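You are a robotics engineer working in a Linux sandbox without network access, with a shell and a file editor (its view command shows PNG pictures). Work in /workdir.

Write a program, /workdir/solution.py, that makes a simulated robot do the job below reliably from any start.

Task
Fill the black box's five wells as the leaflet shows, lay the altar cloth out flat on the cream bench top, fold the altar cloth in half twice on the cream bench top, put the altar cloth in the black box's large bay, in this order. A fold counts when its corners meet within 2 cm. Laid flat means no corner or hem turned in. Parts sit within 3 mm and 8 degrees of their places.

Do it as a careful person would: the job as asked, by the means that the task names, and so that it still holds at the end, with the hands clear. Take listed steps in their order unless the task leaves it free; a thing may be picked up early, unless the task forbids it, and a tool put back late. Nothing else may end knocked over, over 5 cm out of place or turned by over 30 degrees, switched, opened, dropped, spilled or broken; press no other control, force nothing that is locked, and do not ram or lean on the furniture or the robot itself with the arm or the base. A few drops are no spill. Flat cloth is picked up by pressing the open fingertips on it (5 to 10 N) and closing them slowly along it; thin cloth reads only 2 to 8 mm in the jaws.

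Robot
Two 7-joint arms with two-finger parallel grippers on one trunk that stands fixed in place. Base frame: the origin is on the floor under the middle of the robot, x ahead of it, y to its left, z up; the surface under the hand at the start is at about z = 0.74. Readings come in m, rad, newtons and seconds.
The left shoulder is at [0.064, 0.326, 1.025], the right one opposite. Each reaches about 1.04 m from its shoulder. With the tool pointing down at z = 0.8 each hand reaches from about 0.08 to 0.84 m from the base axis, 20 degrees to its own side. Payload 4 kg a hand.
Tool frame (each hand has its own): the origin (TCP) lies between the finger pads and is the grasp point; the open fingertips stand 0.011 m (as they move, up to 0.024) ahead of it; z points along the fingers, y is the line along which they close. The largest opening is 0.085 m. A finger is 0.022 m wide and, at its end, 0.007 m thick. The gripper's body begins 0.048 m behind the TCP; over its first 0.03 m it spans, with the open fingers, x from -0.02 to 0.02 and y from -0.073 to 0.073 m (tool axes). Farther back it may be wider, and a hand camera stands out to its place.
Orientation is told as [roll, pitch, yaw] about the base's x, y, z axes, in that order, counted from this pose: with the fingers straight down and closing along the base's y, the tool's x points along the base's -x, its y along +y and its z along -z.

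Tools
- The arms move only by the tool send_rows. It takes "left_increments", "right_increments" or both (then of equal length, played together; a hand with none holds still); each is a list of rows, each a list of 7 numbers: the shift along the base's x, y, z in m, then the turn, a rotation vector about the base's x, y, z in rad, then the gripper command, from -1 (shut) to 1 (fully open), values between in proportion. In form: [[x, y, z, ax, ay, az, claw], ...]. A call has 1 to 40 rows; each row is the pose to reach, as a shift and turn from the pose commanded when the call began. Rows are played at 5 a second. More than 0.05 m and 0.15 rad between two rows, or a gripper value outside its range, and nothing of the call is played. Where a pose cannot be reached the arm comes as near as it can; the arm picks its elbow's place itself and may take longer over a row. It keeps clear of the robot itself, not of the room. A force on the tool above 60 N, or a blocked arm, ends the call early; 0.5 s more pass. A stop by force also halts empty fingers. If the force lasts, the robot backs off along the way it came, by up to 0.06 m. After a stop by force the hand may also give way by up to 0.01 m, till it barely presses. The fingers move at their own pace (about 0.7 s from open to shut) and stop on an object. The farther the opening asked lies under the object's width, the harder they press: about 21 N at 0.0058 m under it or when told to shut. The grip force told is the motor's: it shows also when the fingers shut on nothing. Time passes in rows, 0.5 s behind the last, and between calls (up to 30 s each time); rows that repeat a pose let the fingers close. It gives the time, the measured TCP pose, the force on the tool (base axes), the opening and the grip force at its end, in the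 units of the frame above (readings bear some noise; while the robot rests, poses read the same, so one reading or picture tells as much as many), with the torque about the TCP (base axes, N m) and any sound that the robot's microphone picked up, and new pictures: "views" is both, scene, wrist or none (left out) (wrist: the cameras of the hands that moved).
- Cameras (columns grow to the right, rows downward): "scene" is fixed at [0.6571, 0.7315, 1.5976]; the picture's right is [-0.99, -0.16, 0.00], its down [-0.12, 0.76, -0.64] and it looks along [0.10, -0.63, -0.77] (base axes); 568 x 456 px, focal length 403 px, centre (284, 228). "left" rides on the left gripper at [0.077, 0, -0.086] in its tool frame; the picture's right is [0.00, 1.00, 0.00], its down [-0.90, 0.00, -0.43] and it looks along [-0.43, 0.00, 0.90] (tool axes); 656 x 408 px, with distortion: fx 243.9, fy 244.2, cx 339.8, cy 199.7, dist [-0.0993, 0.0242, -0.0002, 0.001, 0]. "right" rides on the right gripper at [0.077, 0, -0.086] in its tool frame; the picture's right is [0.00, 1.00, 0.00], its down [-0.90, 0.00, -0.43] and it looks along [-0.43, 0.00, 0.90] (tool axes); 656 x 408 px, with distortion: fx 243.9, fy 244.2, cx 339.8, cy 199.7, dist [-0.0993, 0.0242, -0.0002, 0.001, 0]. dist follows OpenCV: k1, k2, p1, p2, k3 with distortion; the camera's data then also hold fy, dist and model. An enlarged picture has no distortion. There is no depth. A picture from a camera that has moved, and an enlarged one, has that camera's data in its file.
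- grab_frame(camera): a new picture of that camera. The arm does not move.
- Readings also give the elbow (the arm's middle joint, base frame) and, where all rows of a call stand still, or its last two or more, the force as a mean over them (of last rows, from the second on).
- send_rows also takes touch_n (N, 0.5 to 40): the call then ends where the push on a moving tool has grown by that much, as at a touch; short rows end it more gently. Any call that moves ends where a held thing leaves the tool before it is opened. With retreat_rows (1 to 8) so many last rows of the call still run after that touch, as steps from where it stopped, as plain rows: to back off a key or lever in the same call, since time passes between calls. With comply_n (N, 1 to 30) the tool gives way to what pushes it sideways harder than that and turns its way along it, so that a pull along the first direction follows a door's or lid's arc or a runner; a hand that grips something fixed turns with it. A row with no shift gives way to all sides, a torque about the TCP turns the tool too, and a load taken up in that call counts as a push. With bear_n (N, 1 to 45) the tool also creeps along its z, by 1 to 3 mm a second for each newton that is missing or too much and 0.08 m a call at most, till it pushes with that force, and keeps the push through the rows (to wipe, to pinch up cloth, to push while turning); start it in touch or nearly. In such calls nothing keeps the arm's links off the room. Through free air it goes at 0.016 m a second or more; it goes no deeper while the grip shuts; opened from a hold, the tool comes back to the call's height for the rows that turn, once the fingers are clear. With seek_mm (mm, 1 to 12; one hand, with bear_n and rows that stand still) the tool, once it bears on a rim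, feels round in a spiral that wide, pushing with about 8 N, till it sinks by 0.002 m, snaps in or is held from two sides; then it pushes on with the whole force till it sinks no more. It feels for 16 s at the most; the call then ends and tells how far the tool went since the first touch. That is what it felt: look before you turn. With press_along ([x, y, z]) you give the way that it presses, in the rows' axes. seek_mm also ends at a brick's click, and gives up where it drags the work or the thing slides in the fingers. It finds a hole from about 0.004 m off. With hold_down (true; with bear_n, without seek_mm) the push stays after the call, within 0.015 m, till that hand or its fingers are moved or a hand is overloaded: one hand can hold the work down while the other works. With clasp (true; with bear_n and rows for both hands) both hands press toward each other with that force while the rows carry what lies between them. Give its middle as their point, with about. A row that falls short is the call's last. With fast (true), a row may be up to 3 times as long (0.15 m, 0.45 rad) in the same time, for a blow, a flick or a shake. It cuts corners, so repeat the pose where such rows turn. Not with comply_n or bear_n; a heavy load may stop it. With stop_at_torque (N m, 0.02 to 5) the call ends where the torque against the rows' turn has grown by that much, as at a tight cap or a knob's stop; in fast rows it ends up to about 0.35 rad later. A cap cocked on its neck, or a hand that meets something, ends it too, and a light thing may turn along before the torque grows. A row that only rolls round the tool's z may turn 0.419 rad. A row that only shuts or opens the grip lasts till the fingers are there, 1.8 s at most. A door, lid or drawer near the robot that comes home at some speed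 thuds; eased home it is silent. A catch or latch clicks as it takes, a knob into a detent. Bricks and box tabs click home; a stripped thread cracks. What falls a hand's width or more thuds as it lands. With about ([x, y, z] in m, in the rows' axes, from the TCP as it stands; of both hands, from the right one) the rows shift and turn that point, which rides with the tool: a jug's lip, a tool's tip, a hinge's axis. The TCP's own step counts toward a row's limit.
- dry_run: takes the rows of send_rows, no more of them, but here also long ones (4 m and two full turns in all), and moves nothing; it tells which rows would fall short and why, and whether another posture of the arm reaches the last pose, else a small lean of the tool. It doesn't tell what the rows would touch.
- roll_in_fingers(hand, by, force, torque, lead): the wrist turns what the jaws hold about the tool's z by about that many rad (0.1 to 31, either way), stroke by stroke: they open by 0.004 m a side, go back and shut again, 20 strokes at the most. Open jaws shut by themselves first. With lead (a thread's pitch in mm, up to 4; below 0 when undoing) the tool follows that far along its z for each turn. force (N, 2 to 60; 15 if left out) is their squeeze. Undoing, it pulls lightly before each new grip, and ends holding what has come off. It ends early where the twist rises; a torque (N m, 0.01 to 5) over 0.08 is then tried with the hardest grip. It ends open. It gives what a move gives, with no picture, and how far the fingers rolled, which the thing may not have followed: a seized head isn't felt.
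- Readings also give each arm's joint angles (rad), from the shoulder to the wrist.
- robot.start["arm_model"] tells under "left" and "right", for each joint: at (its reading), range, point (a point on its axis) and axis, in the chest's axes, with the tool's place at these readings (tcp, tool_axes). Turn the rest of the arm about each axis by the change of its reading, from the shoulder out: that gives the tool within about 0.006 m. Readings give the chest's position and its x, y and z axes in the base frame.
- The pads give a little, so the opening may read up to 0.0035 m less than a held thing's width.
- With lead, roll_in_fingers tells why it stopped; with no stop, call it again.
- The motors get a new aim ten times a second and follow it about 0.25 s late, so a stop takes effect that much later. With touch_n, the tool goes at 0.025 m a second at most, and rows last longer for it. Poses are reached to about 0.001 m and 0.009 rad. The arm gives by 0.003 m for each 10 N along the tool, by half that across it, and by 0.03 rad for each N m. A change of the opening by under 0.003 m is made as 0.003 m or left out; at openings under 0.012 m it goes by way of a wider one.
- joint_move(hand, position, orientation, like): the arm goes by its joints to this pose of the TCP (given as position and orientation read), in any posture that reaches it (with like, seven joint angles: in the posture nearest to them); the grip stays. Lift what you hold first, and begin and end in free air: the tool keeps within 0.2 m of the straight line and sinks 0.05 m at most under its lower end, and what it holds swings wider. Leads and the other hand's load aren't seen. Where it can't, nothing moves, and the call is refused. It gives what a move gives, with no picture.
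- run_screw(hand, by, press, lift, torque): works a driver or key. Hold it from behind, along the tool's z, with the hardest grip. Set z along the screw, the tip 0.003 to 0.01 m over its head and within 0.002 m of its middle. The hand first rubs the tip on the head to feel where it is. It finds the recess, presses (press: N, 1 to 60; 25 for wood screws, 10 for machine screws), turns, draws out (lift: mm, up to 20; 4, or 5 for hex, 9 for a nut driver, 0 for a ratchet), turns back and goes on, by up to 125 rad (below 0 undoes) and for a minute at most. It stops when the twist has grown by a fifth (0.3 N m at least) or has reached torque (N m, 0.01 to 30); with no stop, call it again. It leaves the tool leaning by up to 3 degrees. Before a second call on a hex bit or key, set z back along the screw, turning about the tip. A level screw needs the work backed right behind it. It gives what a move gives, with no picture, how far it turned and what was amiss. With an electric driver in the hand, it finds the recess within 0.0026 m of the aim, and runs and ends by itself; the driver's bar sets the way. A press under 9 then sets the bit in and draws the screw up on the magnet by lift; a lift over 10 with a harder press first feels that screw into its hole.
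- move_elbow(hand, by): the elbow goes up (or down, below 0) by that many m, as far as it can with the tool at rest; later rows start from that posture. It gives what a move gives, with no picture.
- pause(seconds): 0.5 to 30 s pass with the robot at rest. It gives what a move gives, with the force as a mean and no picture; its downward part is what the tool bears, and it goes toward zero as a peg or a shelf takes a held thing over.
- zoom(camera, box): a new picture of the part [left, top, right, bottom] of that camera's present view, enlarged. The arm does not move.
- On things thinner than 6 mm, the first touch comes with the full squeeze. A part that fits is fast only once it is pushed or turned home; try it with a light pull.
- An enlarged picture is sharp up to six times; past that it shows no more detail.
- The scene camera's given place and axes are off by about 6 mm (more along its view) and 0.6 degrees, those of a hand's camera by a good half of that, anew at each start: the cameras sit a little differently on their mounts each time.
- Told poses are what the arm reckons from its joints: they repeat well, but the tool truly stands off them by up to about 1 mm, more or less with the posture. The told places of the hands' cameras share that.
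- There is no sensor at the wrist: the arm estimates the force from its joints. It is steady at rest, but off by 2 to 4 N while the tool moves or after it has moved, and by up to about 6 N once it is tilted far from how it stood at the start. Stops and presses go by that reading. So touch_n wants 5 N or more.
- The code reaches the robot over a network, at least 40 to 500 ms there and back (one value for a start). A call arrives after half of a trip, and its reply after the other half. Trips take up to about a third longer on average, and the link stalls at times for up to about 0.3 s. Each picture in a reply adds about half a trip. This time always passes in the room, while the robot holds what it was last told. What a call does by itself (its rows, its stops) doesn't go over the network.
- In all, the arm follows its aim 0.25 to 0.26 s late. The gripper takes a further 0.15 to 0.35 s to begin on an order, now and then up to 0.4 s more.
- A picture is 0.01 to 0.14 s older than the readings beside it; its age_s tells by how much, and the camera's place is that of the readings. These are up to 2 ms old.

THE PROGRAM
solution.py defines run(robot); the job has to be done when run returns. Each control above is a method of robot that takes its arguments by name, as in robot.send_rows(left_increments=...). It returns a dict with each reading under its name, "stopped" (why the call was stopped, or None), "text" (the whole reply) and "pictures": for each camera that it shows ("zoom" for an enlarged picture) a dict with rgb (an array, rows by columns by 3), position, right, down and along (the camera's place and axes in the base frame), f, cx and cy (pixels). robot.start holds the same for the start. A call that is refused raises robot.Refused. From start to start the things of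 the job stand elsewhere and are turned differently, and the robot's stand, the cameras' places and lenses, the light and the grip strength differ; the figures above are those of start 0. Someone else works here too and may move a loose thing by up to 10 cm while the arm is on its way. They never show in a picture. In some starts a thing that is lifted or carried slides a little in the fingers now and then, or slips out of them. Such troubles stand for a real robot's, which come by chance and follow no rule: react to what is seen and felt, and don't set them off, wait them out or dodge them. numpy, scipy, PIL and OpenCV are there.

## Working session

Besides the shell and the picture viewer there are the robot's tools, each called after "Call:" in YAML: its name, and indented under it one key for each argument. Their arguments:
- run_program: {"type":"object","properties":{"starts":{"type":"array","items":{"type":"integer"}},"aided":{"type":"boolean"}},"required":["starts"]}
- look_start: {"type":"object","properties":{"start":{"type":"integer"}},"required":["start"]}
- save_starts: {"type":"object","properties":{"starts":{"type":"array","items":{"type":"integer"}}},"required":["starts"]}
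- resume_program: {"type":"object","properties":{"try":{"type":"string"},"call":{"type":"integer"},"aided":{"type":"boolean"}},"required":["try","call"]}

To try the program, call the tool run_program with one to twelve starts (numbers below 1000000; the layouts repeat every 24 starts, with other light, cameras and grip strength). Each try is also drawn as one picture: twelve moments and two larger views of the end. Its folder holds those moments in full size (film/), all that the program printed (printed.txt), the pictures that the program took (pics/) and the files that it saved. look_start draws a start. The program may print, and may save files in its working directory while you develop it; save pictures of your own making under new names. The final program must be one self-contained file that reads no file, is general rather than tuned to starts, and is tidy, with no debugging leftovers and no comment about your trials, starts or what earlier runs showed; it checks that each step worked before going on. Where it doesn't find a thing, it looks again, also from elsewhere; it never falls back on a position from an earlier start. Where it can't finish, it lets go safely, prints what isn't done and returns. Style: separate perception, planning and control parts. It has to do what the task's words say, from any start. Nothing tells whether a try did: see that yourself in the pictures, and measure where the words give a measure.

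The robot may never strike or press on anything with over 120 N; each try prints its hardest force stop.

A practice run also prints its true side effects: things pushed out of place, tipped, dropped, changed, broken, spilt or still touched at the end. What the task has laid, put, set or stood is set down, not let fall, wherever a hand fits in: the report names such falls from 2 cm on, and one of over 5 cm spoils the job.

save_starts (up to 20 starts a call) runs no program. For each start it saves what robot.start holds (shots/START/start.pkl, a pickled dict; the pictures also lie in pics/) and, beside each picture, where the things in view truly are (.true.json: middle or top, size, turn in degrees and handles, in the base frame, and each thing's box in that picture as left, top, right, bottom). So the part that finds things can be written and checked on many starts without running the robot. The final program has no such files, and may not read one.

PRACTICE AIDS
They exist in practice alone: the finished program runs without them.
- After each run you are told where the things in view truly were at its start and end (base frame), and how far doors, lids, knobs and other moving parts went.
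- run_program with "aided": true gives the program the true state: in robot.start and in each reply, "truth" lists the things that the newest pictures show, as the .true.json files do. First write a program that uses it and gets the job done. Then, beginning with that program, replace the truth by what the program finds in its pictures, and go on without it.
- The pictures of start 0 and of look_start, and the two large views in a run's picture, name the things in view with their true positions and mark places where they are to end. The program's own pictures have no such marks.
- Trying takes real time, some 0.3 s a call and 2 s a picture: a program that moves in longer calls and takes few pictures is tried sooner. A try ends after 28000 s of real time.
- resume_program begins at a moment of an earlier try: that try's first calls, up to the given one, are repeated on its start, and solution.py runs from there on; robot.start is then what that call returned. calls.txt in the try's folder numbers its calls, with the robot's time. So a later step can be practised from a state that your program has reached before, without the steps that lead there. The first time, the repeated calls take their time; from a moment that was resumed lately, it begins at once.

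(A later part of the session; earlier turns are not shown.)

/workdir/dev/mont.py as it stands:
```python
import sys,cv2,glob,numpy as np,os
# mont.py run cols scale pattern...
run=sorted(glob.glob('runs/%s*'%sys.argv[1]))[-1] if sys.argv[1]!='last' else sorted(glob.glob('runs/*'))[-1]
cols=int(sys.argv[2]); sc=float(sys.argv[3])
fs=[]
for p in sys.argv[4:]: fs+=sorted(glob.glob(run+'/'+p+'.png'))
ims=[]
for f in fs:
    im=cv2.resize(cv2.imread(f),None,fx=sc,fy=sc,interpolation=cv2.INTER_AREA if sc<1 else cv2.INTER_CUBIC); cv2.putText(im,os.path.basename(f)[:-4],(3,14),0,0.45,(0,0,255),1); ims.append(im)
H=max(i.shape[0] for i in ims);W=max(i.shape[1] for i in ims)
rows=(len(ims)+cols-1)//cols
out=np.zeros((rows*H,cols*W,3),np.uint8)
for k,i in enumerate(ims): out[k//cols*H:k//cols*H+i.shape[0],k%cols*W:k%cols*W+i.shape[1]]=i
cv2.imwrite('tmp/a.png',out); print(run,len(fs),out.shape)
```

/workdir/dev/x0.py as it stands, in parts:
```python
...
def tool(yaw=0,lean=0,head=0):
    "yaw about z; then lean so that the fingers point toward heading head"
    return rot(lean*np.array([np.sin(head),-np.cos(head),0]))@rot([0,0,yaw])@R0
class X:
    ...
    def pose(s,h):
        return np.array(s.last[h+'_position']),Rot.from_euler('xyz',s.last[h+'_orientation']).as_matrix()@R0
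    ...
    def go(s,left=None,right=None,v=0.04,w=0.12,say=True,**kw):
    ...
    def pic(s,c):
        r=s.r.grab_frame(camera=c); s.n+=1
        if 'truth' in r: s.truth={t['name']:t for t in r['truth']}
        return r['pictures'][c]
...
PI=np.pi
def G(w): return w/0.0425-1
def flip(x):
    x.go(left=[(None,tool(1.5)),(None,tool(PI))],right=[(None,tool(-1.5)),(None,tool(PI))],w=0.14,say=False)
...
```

Call:
run_program:
  starts: [9]
  aided: true

```text
start 9: the program ran to its end; ended at 40 s after 15 calls; force stops 0; side effects: ak cloth is still touched; picture: runs/005_start9/film.png
truly, at the start (base frame, m): altar kit box middle [0.701, -0.363, 0.757], turned -89.0 degrees; votive candle middle [0.539, -0.362, 0.769], turned -97.0 degrees; moon oil bottle middle [0.569, -0.167, 0.779], turned -83.0 degrees; rose salt jar middle [0.67, -0.577, 0.771], turned -113.0 degrees; jade point middle [0.536, -0.31, 0.776], turned -61.0 degrees; incense tube middle [0.542, -0.476, 0.772], turned -73.0 degrees; altar cloth middle [0.677, 0.299, 0.761], its own corners [[0.578, 0.373, 0.742], [0.596, 0.225, 0.741], [0.648, 0.178, 0.741], [0.799, 0.33, 0.741]], 33% lying open; cream bench top top [0.85, 0.0, 0.74], turned 180.0 degrees; black box's large bay top [0.701, -0.337, 0.744], turned -179.0 degrees
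truly, at the end (base frame, m): altar kit box middle [0.701, -0.363, 0.757], turned -89.0 degrees; votive candle middle [0.539, -0.362, 0.769], turned -97.0 degrees; moon oil bottle middle [0.569, -0.167, 0.779], turned -83.0 degrees; jade point middle [0.536, -0.31, 0.776], turned -61.0 degrees; altar cloth middle [0.646, 0.417, 0.847], its own corners [[0.592, 0.45, 0.88], [0.598, 0.437, 0.802], [0.632, 0.282, 0.741], [0.683, 0.481, 0.741]], 22% lying open; cream bench top top [0.85, 0.0, 0.74], turned 180.0 degrees
#3 t=9.2 stop: stopped in row 4 (left hand): the force on the tool changed by as much as was asked; the commanded pose now lies on the row's line, as far along as the tool got | l p[0.5984, 0.3609, 0.7685] o[-0.005, 0.004, -3.14] F[-0.9, 0.0, 1.8] op0.0300 ff0
#4 t=18.9 stop: None | l p[0.5984, 0.3586, 0.7672] o[-0.002, 0.0, -3.141] F[-1.8, -1.7, 6.9] op0.0015 ff12
#6 t=20.1 stop: None | l p[0.5969, 0.3752, 0.7857] o[-0.004, -0.004, -3.14] F[-0.1, 0.3, 0.0] op0.0015 ff11
#7 t=21.4 stop: None | l p[0.5985, 0.4329, 0.7904] o[0.0, -0.003, -3.139] F[-0.7, 0.1, -0.1] op0.0015 ff12
   cloth {'top_z': 0.797, 'own_corners': [[0.572, 0.449, 0.747], [0.546, 0.309, 0.741], [0.639, 0.196, 0.741], [0.808, 0.334, 0.741]], 'lies_open': 0.41}
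#10 t=27.9 stop: stopped in row 4 (right hand): the force on the tool changed by as much as was asked; the commanded pose now lies on the row's line, as far along as the tool got | r p[0.5515, 0.3293, 0.7674] o[0.002, 0.349, -2.341] F[-0.6, 1.3, 1.0] op0.0300 ff0
#11 t=35.6 stop: None | r p[0.5537, 0.3332, 0.7672] o[0.0, 0.361, -2.34] F[-1.5, 1.8, 6.4] op0.0000 ff3
#13 t=37.2 stop: stopped in row 1 (right hand): the held thing left the tool; the commanded pose is now the measured one | r p[0.5452, 0.3068, 0.7812] o[0.002, 0.352, -2.34] F[-0.7, -0.4, -0.1] op0.0000 ff0
#14 t=39.5 stop: None | l p[0.6092, 0.4316, 0.9703] o[-0.003, -0.003, -3.14] F[0.2, -0.1, -0.6] op0.0015 ff12 | r p[0.5752, 0.2385, 0.9371] o[-0.038, 0.209, -2.686] F[0.3, -0.5, -0.9] op0.0000 ff0
   cloth {'top_z': 0.961, 'own_corners': [[0.593, 0.451, 0.88], [0.598, 0.437, 0.802], [0.632, 0.282, 0.741], [0.683, 0.481, 0.741]], 'lies_open': 0.23}
```

```bash
cd /workdir; ls runs/*/pics | tail -40 | grep png | tr '\n' ' '; python3 dev/mont.py last 3 0.7 'pics/0[0-9][1-9]*' 'pics/010*'
```

```text
001_right.png 002_zoom.png 003_zoom.png 000_left.png 000_right.png 000_scene.png 007_left.png 008_left.png 008_scene.png 009_left.png 009_scene.png 010_scene.png 016_right.png 017_right.png 017_scene.png 018_left.png 018_right.png 018_scene.png 019_scene.png runs/005_start9 13 (1595, 1377, 3)
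```

View /workdir/tmp/a.png

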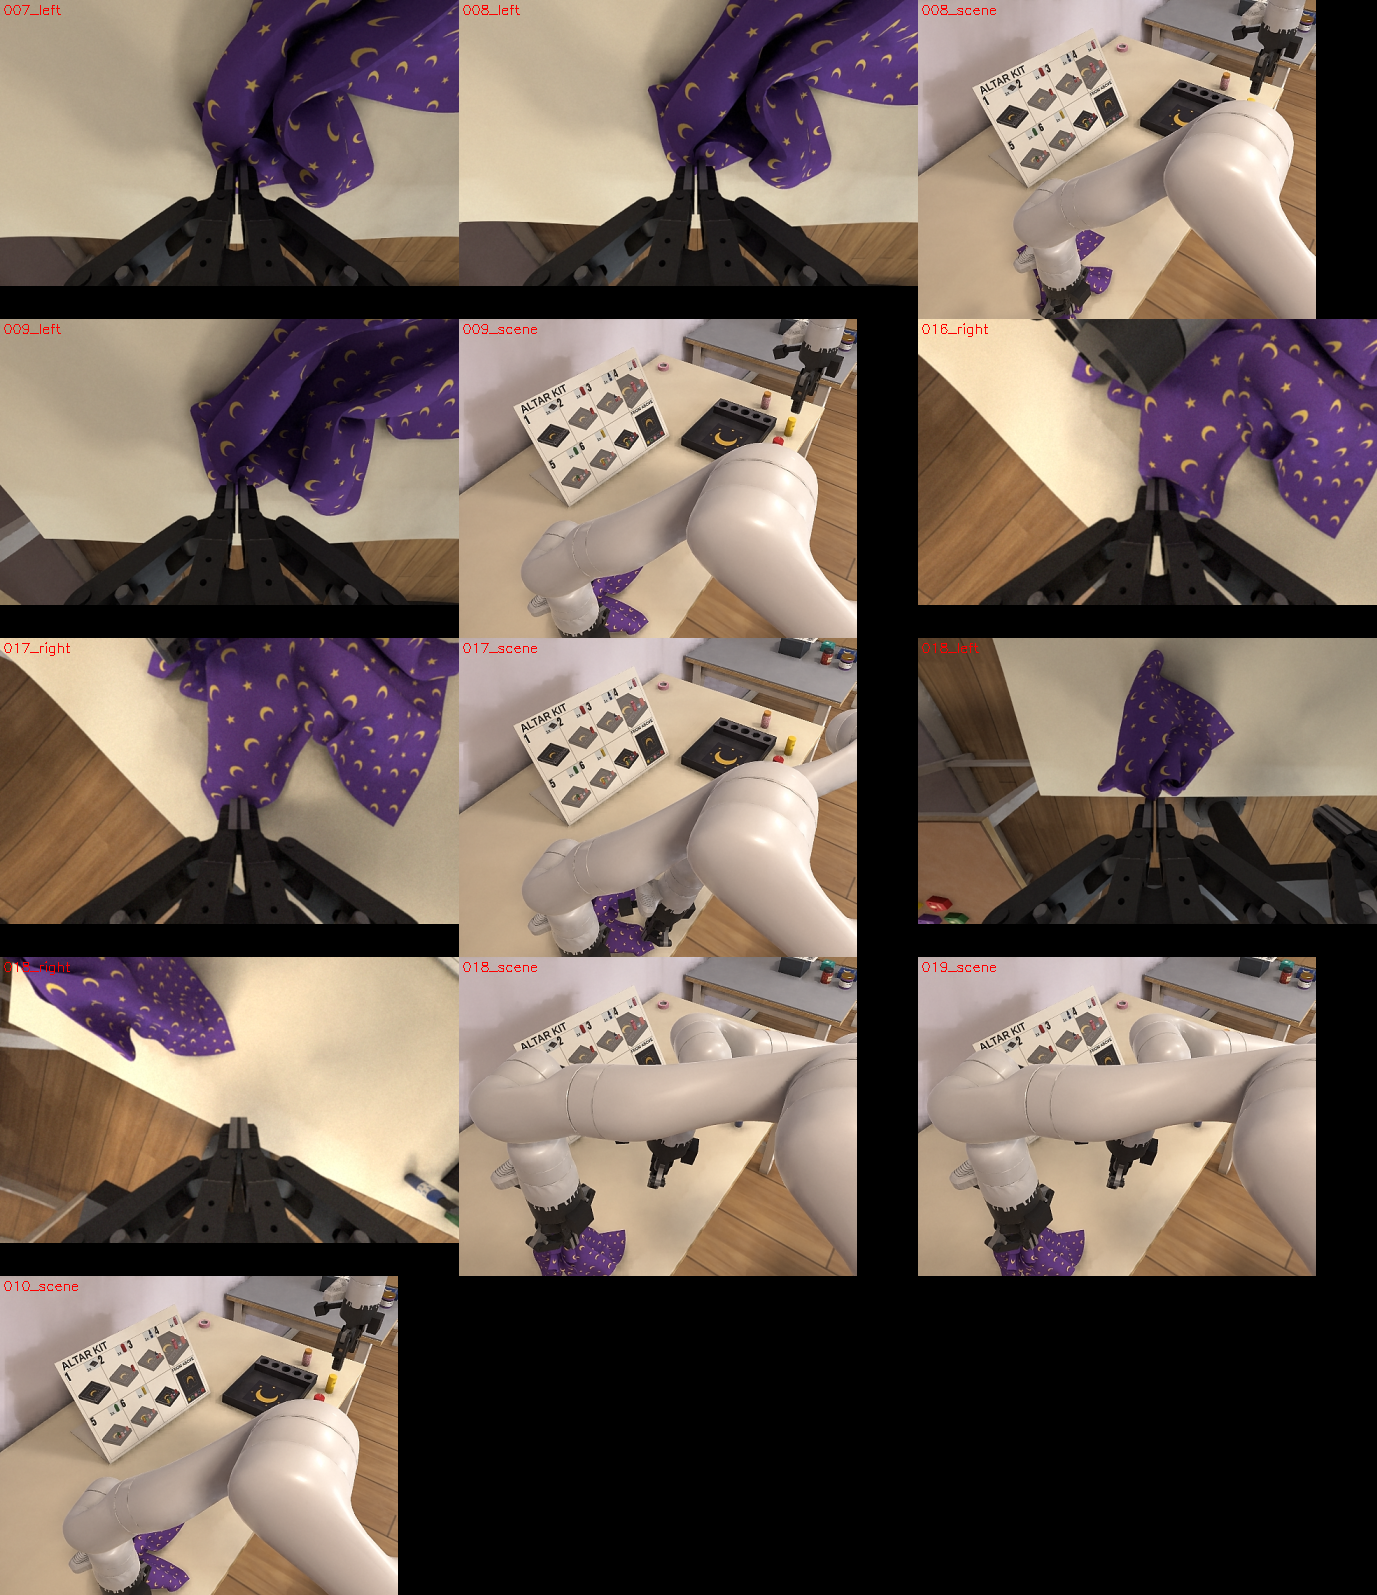

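```bash
cd /workdir; cat >> dev/x0.py <<'E'
def corners(x):
    for t in x.last.get('truth',[]):
        if t['name']=='altar cloth': return np.array(t['own_corners']),t['lies_open']
    return None,None
def pinch(x,h,p,R,w=0.03,f=7,n=2,say=False):
    x.go(**{h:[([p[0],p[1],0.80],R,G(w)),([p[0],p[1],0.774],)]},say=False)
    x.go(**{h:[([p[0],p[1],0.755],None,None,3)]},touch_n=5,say=False); z=x.last[h+'_position'][2]; t=x.last['time_s']
    x.go(**{h:[(None,None,None,1),(None,None,-1,n),(None,None,None,1)]},bear_n=f,say=False)
    print('pinch',h,'w',w,'touch z',z,'then',x.last[h+'_position'],'op',x.last[h+'_opening'],x.last[h+'_finger_force'],'dt %.1f'%(x.last['time_s']-t))
E
cat > dev/e3.py <<'E'
def run(robot):
    x=X(robot); T={t['name']:t for t in robot.start['truth']}
    c=np.array(T['altar cloth']['own_corners'])
    flip(x)
    a=0.75; d=np.array([np.cos(a),np.sin(a),0])
    x.go(left=[([0.70,0.36,0.86],tool(PI,0.0,0),None)],say=False)
    x.go(left=[([0.70,0.40,0.88],tool(PI/2+0.2,0.5,-PI/2),None)],say=False)
    pinch(x,'right',c[2]+d*0.035,tool(PI+a-PI/2+0.0,0.3,a-PI/2+PI/2*0) if 0 else tool(PI+a,0.3,a),0.04)
    print(corners(x))
    x.go(right=[(x.pose('right')[0]+[0,0,0.04],)],views='wrist'); x.pic('left')
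    print(corners(x))
    x.go(right=[([0.62,0.05,0.86],)],views='wrist'); x.pic('left')
    c,_=corners(x); print(c)
    x.go(left=[([0.70,0.30,0.9],tool(PI,0.3,0))],views='wrist')
E
cat dev/x0.py dev/e3.py > solution.py
```

```text
(no output)
```

Call:
run_program:
  starts: [9]
  aided: true

```text
start 9: the program ran to its end; ended at 31 s after 11 calls; force stops 0; side effects: ak cloth is still touched; picture: runs/006_start9/film.png
truly, at the start (base frame, m): altar kit box middle [0.701, -0.363, 0.757], turned -89.0 degrees; votive candle middle [0.539, -0.362, 0.769], turned -97.0 degrees; moon oil bottle middle [0.569, -0.167, 0.779], turned -83.0 degrees; rose salt jar middle [0.67, -0.577, 0.771], turned -113.0 degrees; jade point middle [0.536, -0.31, 0.776], turned -61.0 degrees; incense tube middle [0.542, -0.476, 0.772], turned -73.0 degrees; altar cloth middle [0.677, 0.299, 0.761], its own corners [[0.578, 0.373, 0.742], [0.596, 0.225, 0.741], [0.648, 0.178, 0.741], [0.799, 0.33, 0.741]], 33% lying open; cream bench top top [0.85, 0.0, 0.74], turned 180.0 degrees; black box's large bay top [0.701, -0.337, 0.744], turned -179.0 degrees
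truly, at the end (base frame, m): altar kit box middle [0.701, -0.363, 0.757], turned -89.0 degrees; moon oil bottle middle [0.569, -0.167, 0.779], turned -83.0 degrees; rose salt jar middle [0.67, -0.577, 0.771], turned -113.0 degrees; jade point middle [0.536, -0.31, 0.776], turned -61.0 degrees; altar cloth middle [0.644, 0.209, 0.762], its own corners [[0.608, 0.401, 0.741], [0.534, 0.238, 0.741], [0.6, 0.027, 0.847], [0.825, 0.184, 0.741]], 57% lying open; cream bench top top [0.85, 0.0, 0.74], turned 180.0 degrees; black box's large bay top [0.701, -0.337, 0.744], turned -179.0 degrees; leaflet middle [0.984, -0.05, 0.873], turned -98.0 degrees
pinch right w 0.04 touch z 0.7665 then [0.6758, 0.2042, 0.7677] op 0.0028 5.3 dt 7.3
(array([[0.578, 0.373, 0.742],
       [0.596, 0.226, 0.741],
       [0.656, 0.181, 0.755],
       [0.804, 0.324, 0.741]]), 0.31)
#7 t=24.9 stop: None | r p[0.6749, 0.2036, 0.7996] o[0.004, 0.302, -2.394] F[-0.6, 0.3, 1.0] op0.0028 ff5
(array([[0.578, 0.373, 0.742],
       [0.596, 0.226, 0.741],
       [0.654, 0.18 , 0.787],
       [0.808, 0.321, 0.741]]), 0.31)
#9 t=27.3 stop: None | r p[0.6205, 0.0495, 0.8603] o[0.004, 0.304, -2.394] F[-1.0, 0.0, -0.9] op0.0028 ff5
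[[0.608 0.401 0.741]
 [0.534 0.238 0.741]
 [0.6   0.026 0.848]
 [0.825 0.184 0.741]]
#11 t=31.0 stop: None | l p[0.6997, 0.3, 0.9008] o[0.004, 0.304, 3.14] F[0.8, 0.8, 0.0] op0.0853 ff0
```

```bash
cd /workdir; python3 dev/mont.py last 3 0.7 'pics/00[1-9]*' 'pics/01*'
```

```text
runs/006_start9 5 (572, 1377, 3)
```

View /workdir/tmp/a.png

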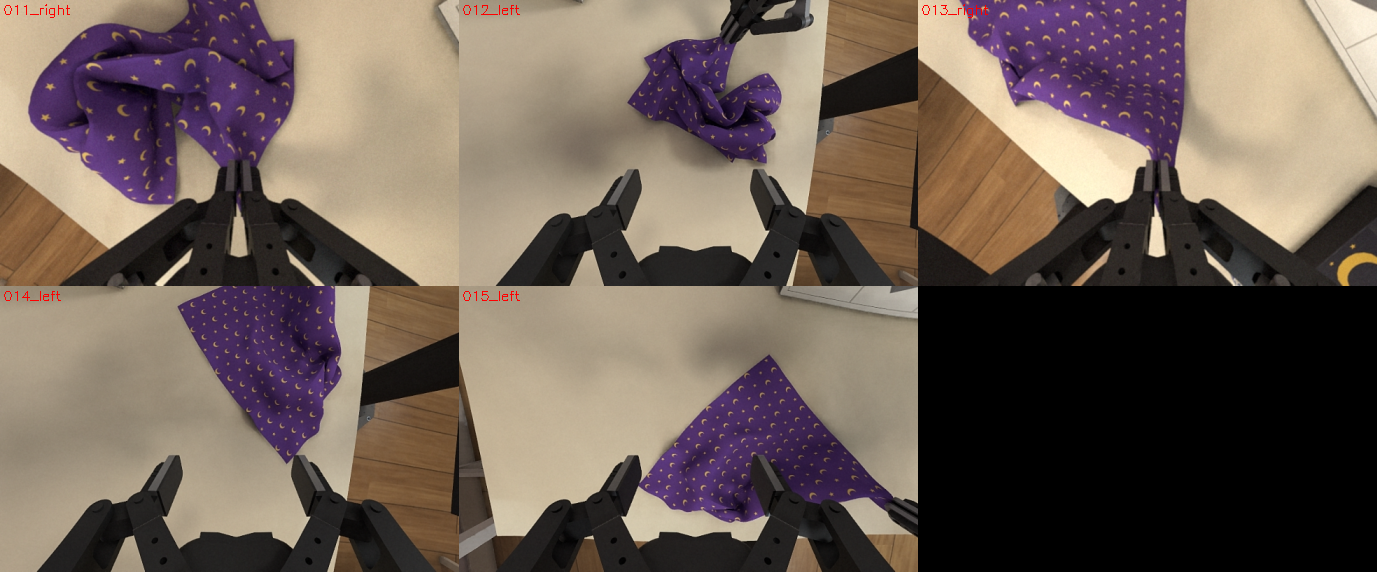

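```bash
cd /workdir; cat >> dev/x0.py <<'E'
def show(x,tag=''):
    c,o=corners(x)
    print(tag,'open',o,' '.join('(%.3f %.3f %.3f)'%tuple(p) for p in c),'sides',np.round([np.linalg.norm(c[i]-c[(i+1)%4]) for i in range(4)],3)); return c
def put(x,h,p,w=0.04,R=None):
    x.go(**{h:[([p[0],p[1],0.769],R)]},say=False,v=0.025)
    x.go(**{h:[(None,None,G(w),1),(None,None,None,1),([p[0],p[1],0.83],)]},say=False)
def dirv(a): return np.array([np.cos(a),np.sin(a),0])
def ang(v): return np.arctan2(v[1],v[0])
E
cat > dev/e4.py <<'E'
def run(robot):
    x=X(robot)
    put(x,'right',[0.64,0.0]); c=show(x,'put c2')
    x.go(right=[([0.55,-0.1,0.95],)],say=False)
    x.pic('left')
    a=ang(c[3]-c[1])
    pinch(x,'left',c[1]+dirv(a)*0.035,tool(PI+a,0.0,a),0.04)
    x.go(left=[(x.pose('left')[0]+[0,0,0.02],)],say=False); x.pic('left')
    # where the corner belongs
    t=c[0]+c[2]-c[3]; print(t)
    t=t+dirv(a)*0.03
    x.go(left=[([t[0],t[1],0.79],)],v=0.025,say=False)
    show(x,'pulled')
    x.go(left=[([0.53,0.17,0.79],)],v=0.025,say=False)
    show(x,'pushed')
    x.pic('left')
E
cat > dev/e4.py <<'E'
def run(robot):
    x=X(robot)
    put(x,'right',[0.66,-0.0]); c=show(x,'put c2')
    x.go(right=[([0.55,-0.1,0.95],)],say=False)
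    x.pic('left')
    a=ang(c[1]-c[3])+PI
    pinch(x,'left',c[0]+dirv(-1.2)*0.035,tool(PI-1.2,0.0,0),0.04)
    x.go(left=[(x.pose('left')[0]+[0,0,0.02],)],say=False); x.pic('left')
    x.go(left=[([0.78,0.46,0.79],tool(PI-1.6,0.2,0))],v=0.025,say=False)
    show(x,'pulled')
    put(x,'left',[0.78,0.47]); c=show(x,'put c0')
    x.go(left=[([0.70,0.30,0.95],tool(PI,0.4,0))],views='wrist',say=False)
    a=ang(c[3]-c[1])
    pinch(x,'left',c[1]+dirv(a)*0.035,tool(PI+a,0.0,a),0.04)
    x.go(left=[(x.pose('left')[0]+[0,0,0.02],)],say=False); x.pic('left')
    t=(c[0]+c[2])/2-dirv(a)*(0.22-0.03); print(t)
    x.go(left=[([t[0],t[1],0.785],)],v=0.025,say=False)
    put(x,'left',t); c=show(x,'put c1')
    x.go(left=[([0.70,0.30,0.95],tool(PI,0.4,0))],views='wrist',say=False)
E
cat dev/x0.py dev/e4.py > solution.py; tail -2 runs/006_start9/calls.txt
```

```text
10 27.6 s grab_frame
11 31.0 s send_rows
```

Call:
resume_program:
  try: "006_start9"
  call: 11
  aided: true

```text
start 9: the program ran to its end; ended at 79 s after 22 calls; force stops 0; side effects: none; picture: runs/007_start9/film.png
truly, at the start (base frame, m): altar kit box middle [0.701, -0.363, 0.757], turned -89.0 degrees; votive candle middle [0.539, -0.362, 0.769], turned -97.0 degrees; moon oil bottle middle [0.569, -0.167, 0.779], turned -83.0 degrees; rose salt jar middle [0.67, -0.577, 0.771], turned -113.0 degrees; jade point middle [0.536, -0.31, 0.776], turned -61.0 degrees; incense tube middle [0.542, -0.476, 0.772], turned -73.0 degrees; altar cloth middle [0.677, 0.299, 0.761], its own corners [[0.578, 0.373, 0.742], [0.596, 0.225, 0.741], [0.648, 0.178, 0.741], [0.799, 0.33, 0.741]], 33% lying open; cream bench top top [0.85, 0.0, 0.74], turned 180.0 degrees; black box's large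 bay top [0.701, -0.337, 0.744], turned -179.0 degrees
truly, at the end (base frame, m): altar kit box middle [0.701, -0.363, 0.757], turned -89.0 degrees; moon oil bottle middle [0.569, -0.167, 0.779], turned -83.0 degrees; rose salt jar middle [0.67, -0.577, 0.771], turned -113.0 degrees; jade point middle [0.536, -0.31, 0.776], turned -61.0 degrees; altar cloth middle [0.671, 0.318, 0.741], its own corners [[0.772, 0.518, 0.744], [0.485, 0.418, 0.738], [0.56, 0.125, 0.746], [0.863, 0.214, 0.741]], 98% lying open; cream bench top top [0.85, 0.0, 0.74], turned 180.0 degrees; black box's large bay top [0.701, -0.337, 0.744], turned -179.0 degrees; leaflet middle [0.984, -0.05, 0.873], turned -98.0 degrees
put c2 open 0.58 (0.583 0.378 0.741) (0.539 0.197 0.741) (0.646 -0.027 0.760) (0.828 0.186 0.741) sides [0.186 0.249 0.281 0.311]
pinch left w 0.04 touch z 0.7644 then [0.5966, 0.3451, 0.7658] op 0.0024 10.8 dt 7.1
pulled open 0.69 (0.782 0.494 0.778) (0.588 0.345 0.741) (0.582 0.111 0.741) (0.878 0.204 0.741) sides [0.247 0.234 0.31  0.308]
put c0 open 0.71 (0.788 0.508 0.747) (0.593 0.353 0.741) (0.584 0.119 0.741) (0.883 0.212 0.741) sides [0.249 0.234 0.313 0.311]
pinch left w 0.04 touch z 0.7665 then [0.6256, 0.3375, 0.767] op 0.002 12.7 dt 7.3
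[0.51512654 0.39657985 0.744     ]
put c1 open 0.98 (0.772 0.518 0.744) (0.485 0.418 0.738) (0.560 0.125 0.746) (0.863 0.214 0.741) sides [0.304 0.303 0.316 0.317]
```

```bash
cd /workdir; python3 dev/mont.py last 3 0.7 'pics/*left'
```

```text
runs/007_start9 6 (572, 1377, 3)
```

View /workdir/tmp/a.png

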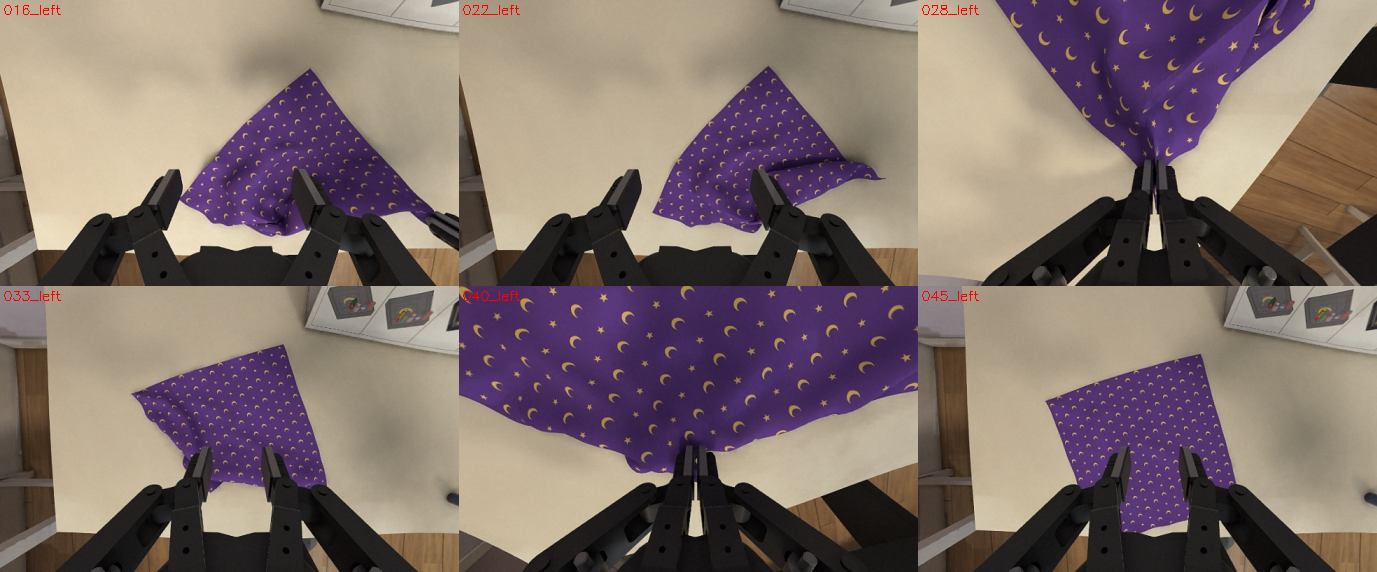

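```bash
cd /workdir; cat >> dev/x0.py <<'E'
def arc(p,q,H,n=10,z0=0.768,z1=0.775):
    out=[]
    for i in range(1,n+1):
        t=PI*i/n; s=(1-np.cos(t))/2
        r=p+(q-p)*s; out.append([r[0],r[1],z0+(z1-z0)*s+H*np.sin(t)])
    return out
E
cat > dev/e5.py <<'E'
def run(robot):
    x=X(robot); x.pic('left'); c=show(x,'start')
    x.go(right=[([0.55,-0.05,0.90],tool(PI+0.9,0.7,0.9),1)],say=False)
    m=(c[0]+c[1])/2; n=(c[2]+c[3])/2; a=ang(n-m); d=dirv(a)
    R=tool(PI+a+PI/2)
    pinch(x,'left',m+d*0.02,R,0.04)
    x.pic('left')
    A=arc(m+d*0.02,n-d*0.02,0.12,12)
    x.go(left=[(p,None,None,1) for p in A[:5]],say=False); show(x,'top'); x.pic('right'); x.pic('left')
    x.go(right=[([0.45,-0.1,0.95],tool(PI+0.9,0.6,0.9),1)],say=False)
    x.go(left=[(p,None,None,1) for p in A[5:]],say=False); show(x,'down'); x.pic('right')
    x.go(left=[(None,None,G(0.04),1),(None,None,None,1),(x.pose('left')[0]+[0,0,0.06],)],say=False); show(x,'released')
    x.go(left=[([0.70,0.25,0.95],tool(PI,0.4,0),1)],views='wrist',say=False); x.pic('right')
E
cat dev/x0.py dev/e5.py > solution.py; tail -1 runs/007_start9/calls.txt
```

```text
33 78.4 s send_rows
```

Call:
resume_program:
  try: "007_start9"
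  call: 33
  aided: true

```text
start 9: the program ran to its end; ended at 103 s after 15 calls; force stops 0; side effects: none; picture: runs/008_start9/film.png
truly, at the start (base frame, m): altar kit box middle [0.701, -0.363, 0.757], turned -89.0 degrees; votive candle middle [0.539, -0.362, 0.769], turned -97.0 degrees; moon oil bottle middle [0.569, -0.167, 0.779], turned -83.0 degrees; rose salt jar middle [0.67, -0.577, 0.771], turned -113.0 degrees; jade point middle [0.536, -0.31, 0.776], turned -61.0 degrees; incense tube middle [0.542, -0.476, 0.772], turned -73.0 degrees; altar cloth middle [0.677, 0.299, 0.761], its own corners [[0.578, 0.373, 0.742], [0.596, 0.225, 0.741], [0.648, 0.178, 0.741], [0.799, 0.33, 0.741]], 33% lying open; cream bench top top [0.85, 0.0, 0.74], turned 180.0 degrees; black box's large bay top [0.701, -0.337, 0.744], turned -179.0 degrees
truly, at the end (base frame, m): altar kit box middle [0.701, -0.363, 0.757], turned -89.0 degrees; votive candle middle [0.539, -0.362, 0.769], turned -97.0 degrees; moon oil bottle middle [0.569, -0.167, 0.779], turned -83.0 degrees; jade point middle [0.536, -0.31, 0.776], turned -61.0 degrees; altar cloth middle [0.694, 0.245, 0.746], its own corners [[0.696, 0.29, 0.748], [0.689, 0.296, 0.749], [0.563, 0.131, 0.746], [0.86, 0.235, 0.741]], 42% lying open; cream bench top top [0.85, 0.0, 0.74], turned 180.0 degrees; black box's large bay top [0.701, -0.337, 0.744], turned -179.0 degrees; leaflet middle [0.984, -0.05, 0.873], turned -98.0 degrees
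start open 0.98 (0.772 0.518 0.744) (0.485 0.418 0.738) (0.560 0.125 0.746) (0.863 0.214 0.741) sides [0.304 0.303 0.316 0.317]
pinch left w 0.04 touch z 0.764 then [0.636, 0.4487, 0.7656] op 0.0032 4.6 dt 6.7
top open 0.64 (0.651 0.380 0.751) (0.620 0.402 0.759) (0.562 0.132 0.746) (0.860 0.239 0.741) sides [0.039 0.276 0.317 0.252]
down open 0.42 (0.696 0.289 0.748) (0.690 0.296 0.750) (0.563 0.131 0.746) (0.860 0.235 0.741) sides [0.009 0.208 0.315 0.173]
released open 0.42 (0.696 0.290 0.748) (0.689 0.296 0.749) (0.563 0.131 0.746) (0.860 0.235 0.741) sides [0.009 0.208 0.315 0.173]
```

```bash
cd /workdir; python3 dev/mont.py last 4 0.6 'pics/*'
```

```text
runs/008_start9 8 (490, 1576, 3)
```

View /workdir/tmp/a.png

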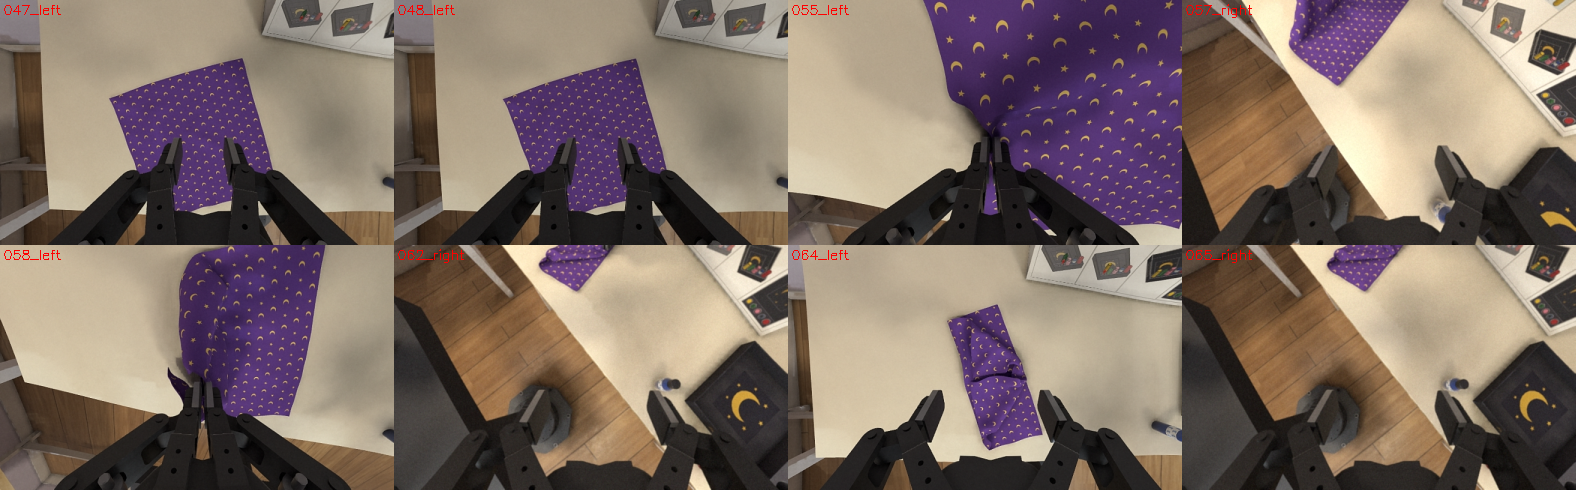

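```bash
cd /workdir; cat >> dev/x0.py <<'E'
def pinch2(x,P,R,w=0.04,f=7,n=2):
    x.go(**{h:[([P[h][0],P[h][1],0.82],R[h],G(w)),([P[h][0],P[h][1],0.774],)] for h in P},say=False)
    for h in P:
        x.go(**{h:[([P[h][0],P[h][1],0.755],None,None,3)]},touch_n=5,say=False); z=x.last[h+'_position'][2]; t=x.last['time_s']
        x.go(**{h:[(None,None,None,1),(None,None,-1,n),(None,None,None,1)]},bear_n=f,say=False)
        print('pinch',h,'w',w,'touch z',z,'then',x.last[h+'_position'],'op',x.last[h+'_opening'],x.last[h+'_finger_force'],'dt %.1f'%(x.last['time_s']-t))
        x.go(**{h:[(x.pose(h)[0]+[0,0,0.008],)]},say=False)
E
cat > dev/e6.py <<'E'
def run(robot):
    x=X(robot); x.pic('left'); c=show(x,'start')
    ctr=c.mean(0); inn=lambda i,k: c[i]+(ctr-c[i])/np.linalg.norm(ctr-c[i])*k
    ar=ang(ctr-c[2]); al=ang(c[3]-ctr)
    pinch2(x,{'right':inn(2,0.03),'left':inn(3,0.03)},{'right':tool(PI+ar,0.6,ar),'left':tool(PI+al,0.5,al)},0.035)
    x.pic('left');x.pic('right'); show(x,'held')
    A=arc(inn(2,0.03),inn(1,0.03),0.11,12); B=arc(inn(3,0.03),inn(0,0.03),0.11,12)
    x.go(right=[(p,None,None,1) for p in A[:6]],left=[(p,None,None,1) for p in B[:6]],views='wrist'); show(x,'top')
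    x.go(right=[(p,None,None,1) for p in A[6:]],left=[(p,None,None,1) for p in B[6:]],views='wrist'); show(x,'down')
    x.go(**{h:[(None,None,G(0.04),1),(None,None,None,1),(x.pose(h)[0]+[0,0,0.06],)] for h in('left','right')},say=False,views='wrist'); show(x,'released')
    x.go(right=[([0.45,-0.1,0.95],tool(PI+0.9,0.6,0.9),1)],left=[([0.70,0.35,0.95],tool(PI,0.4,0),1)],say=False); x.pic('left')
E
cat dev/x0.py dev/e6.py > solution.py
```

```text
(no output)
```

Call:
resume_program:
  try: "007_start9"
  call: 33
  aided: true

```text
start 9: the program ran to its end; ended at 106 s after 15 calls; force stops 0; side effects: none; picture: runs/009_start9/film.png
truly, at the start (base frame, m): altar kit box middle [0.701, -0.363, 0.757], turned -89.0 degrees; votive candle middle [0.539, -0.362, 0.769], turned -97.0 degrees; moon oil bottle middle [0.569, -0.167, 0.779], turned -83.0 degrees; rose salt jar middle [0.67, -0.577, 0.771], turned -113.0 degrees; jade point middle [0.536, -0.31, 0.776], turned -61.0 degrees; incense tube middle [0.542, -0.476, 0.772], turned -73.0 degrees; altar cloth middle [0.677, 0.299, 0.761], its own corners [[0.578, 0.373, 0.742], [0.596, 0.225, 0.741], [0.648, 0.178, 0.741], [0.799, 0.33, 0.741]], 33% lying open; cream bench top top [0.85, 0.0, 0.74], turned 180.0 degrees; black box's large bay top [0.701, -0.337, 0.744], turned -179.0 degrees
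truly, at the end (base frame, m): altar kit box middle [0.701, -0.363, 0.757], turned -89.0 degrees; votive candle middle [0.539, -0.362, 0.769], turned -97.0 degrees; moon oil bottle middle [0.569, -0.167, 0.779], turned -83.0 degrees; rose salt jar middle [0.67, -0.577, 0.771], turned -113.0 degrees; altar cloth middle [0.641, 0.371, 0.746], its own corners [[0.798, 0.49, 0.741], [0.488, 0.426, 0.741], [0.499, 0.378, 0.751], [0.693, 0.217, 0.741]], 54% lying open; cream bench top top [0.85, 0.0, 0.74], turned 180.0 degrees; black box's large bay top [0.701, -0.337, 0.744], turned -179.0 degrees
start open 0.98 (0.772 0.518 0.744) (0.485 0.418 0.738) (0.560 0.125 0.746) (0.863 0.214 0.741) sides [0.304 0.303 0.316 0.317]
pinch right w 0.035 touch z 0.767 then [0.5775, 0.1562, 0.7674] op 0.002 37.2 dt 3.7
pinch left w 0.035 touch z 0.7673 then [0.8387, 0.2267, 0.7676] op 0.0 26.5 dt 2.9
held open 0.93 (0.796 0.498 0.743) (0.494 0.422 0.741) (0.561 0.130 0.757) (0.856 0.198 0.741) sides [0.311 0.3   0.303 0.306]
#11 t=96.2 stop: None | l p[0.7987, 0.3585, 0.8823] o[0.002, 0.501, 2.646] F[-0.5, -0.6, 0.0] op0.0000 ff27 | r p[0.5434, 0.2776, 0.8818] o[0.002, 0.599, -2.084] F[-1.8, 0.6, -1.2] op0.0020 ff37
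top open 0.66 (0.798 0.492 0.742) (0.494 0.422 0.741) (0.529 0.253 0.871) (0.752 0.187 0.741) sides [0.312 0.216 0.266 0.308]
#12 t=99.1 stop: None | l p[0.7577, 0.4925, 0.7753] o[0.002, 0.501, 2.646] F[0.3, -0.3, 0.7] op0.0000 ff27 | r p[0.5115, 0.4036, 0.775] o[0.002, 0.599, -2.084] F[-1.5, 0.5, -1.3] op0.0020 ff37
down open 0.54 (0.798 0.490 0.741) (0.488 0.425 0.741) (0.497 0.379 0.764) (0.694 0.217 0.741) sides [0.317 0.052 0.256 0.292]
released open 0.54 (0.798 0.490 0.741) (0.488 0.426 0.741) (0.499 0.378 0.751) (0.693 0.217 0.741) sides [0.317 0.05  0.252 0.292]
```

```bash
cd /workdir; python3 dev/mont.py last 4 0.6 'pics/0[5-9]*'
```

```text
runs/009_start9 9 (735, 1576, 3)
```

View /workdir/tmp/a.png

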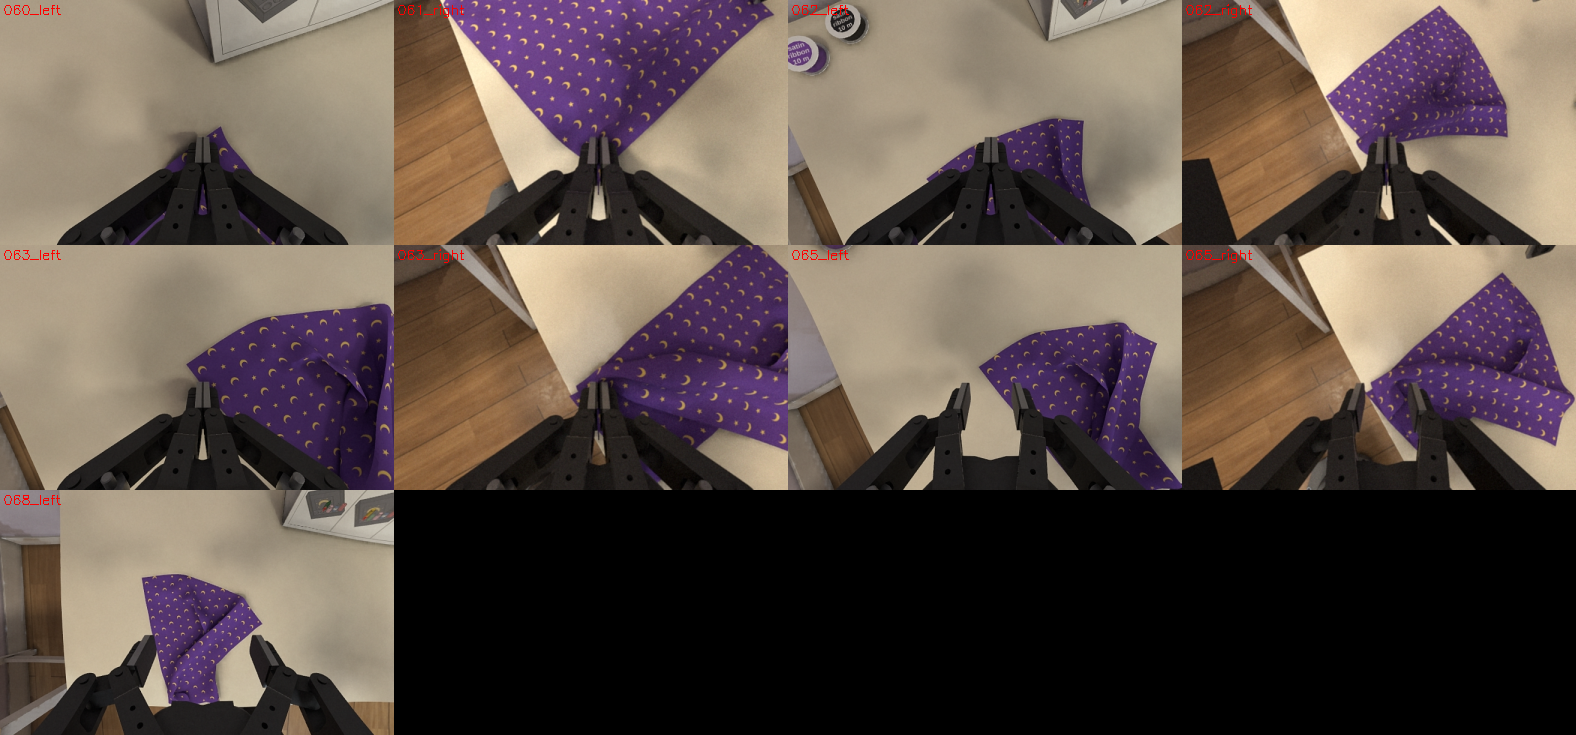

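```bash
cd /workdir; cat >> dev/x0.py <<'E'
def grab(x,h,i,R,w=0.04,f=7,n=3,k=0.035,tries=3,toward=None):
    for _ in range(tries):
        c,_o=corners(x); ctr=c.mean(0) if toward is None else toward
        p=c[i]+(ctr-c[i])/np.linalg.norm(ctr-c[i])*k
        x.go(**{h:[([p[0],p[1],0.80],R,G(w)),([p[0],p[1],0.774],)]},say=False)
        x.go(**{h:[([p[0],p[1],0.755],None,None,3)]},touch_n=5,say=False); z=x.last[h+'_position'][2]; t=x.last['time_s']
        x.go(**{h:[(None,None,None,1),(None,None,-1,n),(None,None,None,1)]},bear_n=f,say=False)
        print('pinch',h,'w',w,'touch z',z,'then',x.last[h+'_position'],'op',x.last[h+'_opening'],x.last[h+'_finger_force'],'dt %.1f'%(x.last['time_s']-t))
        x.go(**{h:[(x.pose(h)[0]+[0,0,0.01],)]},say=False); show(x,'  ')
        if x.last[h+'_opening']>0.001: return True
        x.go(**{h:[(x.pose(h)[0]+[0,0,0.02],None,G(w))]},say=False)
E
cat > dev/e6.py <<'E'
def run(robot):
    x=X(robot); x.pic('left'); c=show(x,'start')
    ctr=c.mean(0); 
    ar=ang(ctr-c[2]); al=ang(c[3]-ctr)
    x.go(left=[([0.75,0.3,0.88],tool(PI+al,0.5,al))],right=[([0.55,0.1,0.88],tool(PI+ar,0.6,ar))],say=False)
    grab(x,'left',3,tool(PI+al,0.5,al),0.04,k=0.035)
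    grab(x,'right',2,tool(PI+ar,0.6,ar),0.04,k=0.035)
    c=show(x,'held'); ctr=c.mean(0); inn=lambda i,k: c[i]+(ctr-c[i])/np.linalg.norm(ctr-c[i])*k
    A=arc(x.pose('right')[0],inn(1,0.025),0.11,12); B=arc(x.pose('left')[0],inn(0,0.025),0.11,12)
    x.go(right=[(p,None,None,1) for p in A[:6]],left=[(p,None,None,1) for p in B[:6]],views='wrist'); show(x,'top')
    x.go(right=[(p,None,None,1) for p in A[6:]],left=[(p,None,None,1) for p in B[6:]],views='wrist'); show(x,'down')
    x.go(**{h:[(None,None,G(0.04),1),(None,None,None,1),(x.pose(h)[0]+[0,0,0.06],)] for h in('left','right')},say=False,views='wrist'); show(x,'released')
    x.go(right=[([0.45,-0.1,0.95],tool(PI+0.9,0.6,0.9),1)],left=[([0.62,0.35,0.90],tool(PI,0.3,0),1)],say=False); x.pic('left')
E
cat dev/x0.py dev/e6.py > solution.py
```

```text
(no output)
```

Call:
resume_program:
  try: "007_start9"
  call: 33
  aided: true

```text
start 9: the program ran to its end; ended at 114 s after 15 calls; force stops 0; side effects: none; picture: runs/010_start9/film.png
truly, at the start (base frame, m): altar kit box middle [0.701, -0.363, 0.757], turned -89.0 degrees; votive candle middle [0.539, -0.362, 0.769], turned -97.0 degrees; moon oil bottle middle [0.569, -0.167, 0.779], turned -83.0 degrees; rose salt jar middle [0.67, -0.577, 0.771], turned -113.0 degrees; jade point middle [0.536, -0.31, 0.776], turned -61.0 degrees; incense tube middle [0.542, -0.476, 0.772], turned -73.0 degrees; altar cloth middle [0.677, 0.299, 0.761], its own corners [[0.578, 0.373, 0.742], [0.596, 0.225, 0.741], [0.648, 0.178, 0.741], [0.799, 0.33, 0.741]], 33% lying open; cream bench top top [0.85, 0.0, 0.74], turned 180.0 degrees; black box's large bay top [0.701, -0.337, 0.744], turned -179.0 degrees
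truly, at the end (base frame, m): altar kit box middle [0.701, -0.363, 0.757], turned -89.0 degrees; moon oil bottle middle [0.569, -0.167, 0.779], turned -83.0 degrees; rose salt jar middle [0.67, -0.577, 0.771], turned -113.0 degrees; altar cloth middle [0.669, 0.404, 0.746], its own corners [[0.801, 0.502, 0.744], [0.503, 0.396, 0.741], [0.531, 0.361, 0.746], [0.8, 0.448, 0.754]], 42% lying open; cream bench top top [0.85, 0.0, 0.74], turned 180.0 degrees; black box's large bay top [0.701, -0.337, 0.744], turned -179.0 degrees
start open 0.98 (0.772 0.518 0.744) (0.485 0.418 0.738) (0.560 0.125 0.746) (0.863 0.214 0.741) sides [0.304 0.303 0.316 0.317]
pinch left w 0.04 touch z 0.7667 then [0.8379, 0.2297, 0.7666] op 0.002 36.4 dt 3.5
   open 0.95 (0.801 0.498 0.742) (0.501 0.410 0.741) (0.592 0.110 0.745) (0.866 0.209 0.754) sides [0.313 0.314 0.291 0.296]
pinch right w 0.04 touch z 0.765 then [0.6114, 0.1458, 0.7663] op 0.0048 8.5 dt 7.9
   open 0.87 (0.799 0.496 0.742) (0.502 0.394 0.741) (0.598 0.120 0.768) (0.867 0.210 0.754) sides [0.314 0.292 0.284 0.294]
held open 0.87 (0.799 0.496 0.742) (0.502 0.394 0.741) (0.598 0.120 0.768) (0.867 0.210 0.754) sides [0.314 0.292 0.284 0.294]
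#11 t=103.7 stop: None | l p[0.8082, 0.3499, 0.8813] o[0.009, 0.489, 2.644] F[-6.0, -2.3, 0.8] op0.0020 ff37 | r p[0.5709, 0.2642, 0.8836] o[0.006, 0.604, -2.091] F[4.7, 2.1, -1.4] op0.0024 ff37
top open 0.51 (0.798 0.497 0.744) (0.502 0.395 0.741) (0.566 0.233 0.864) (0.836 0.328 0.852) sides [0.313 0.213 0.286 0.204]
#12 t=105.8 stop: None | l p[0.7816, 0.4727, 0.7775] o[0.025, 0.478, 2.649] F[-16.7, -6.3, 9.2] op0.0024 ff37 | r p[0.5362, 0.383, 0.7814] o[0.017, 0.625, -2.093] F[16.0, 7.1, 0.5] op0.0024 ff36
down open 0.4 (0.798 0.500 0.741) (0.501 0.395 0.741) (0.534 0.353 0.759) (0.800 0.444 0.748) sides [0.315 0.056 0.281 0.056]
released open 0.42 (0.801 0.502 0.744) (0.503 0.396 0.741) (0.531 0.361 0.746) (0.800 0.448 0.755) sides [0.316 0.045 0.283 0.055]
```

```bash
cd /workdir; python3 dev/mont.py last 4 0.6 'pics/0[5-9]*'
```

```text
runs/010_start9 7 (490, 1576, 3)
```

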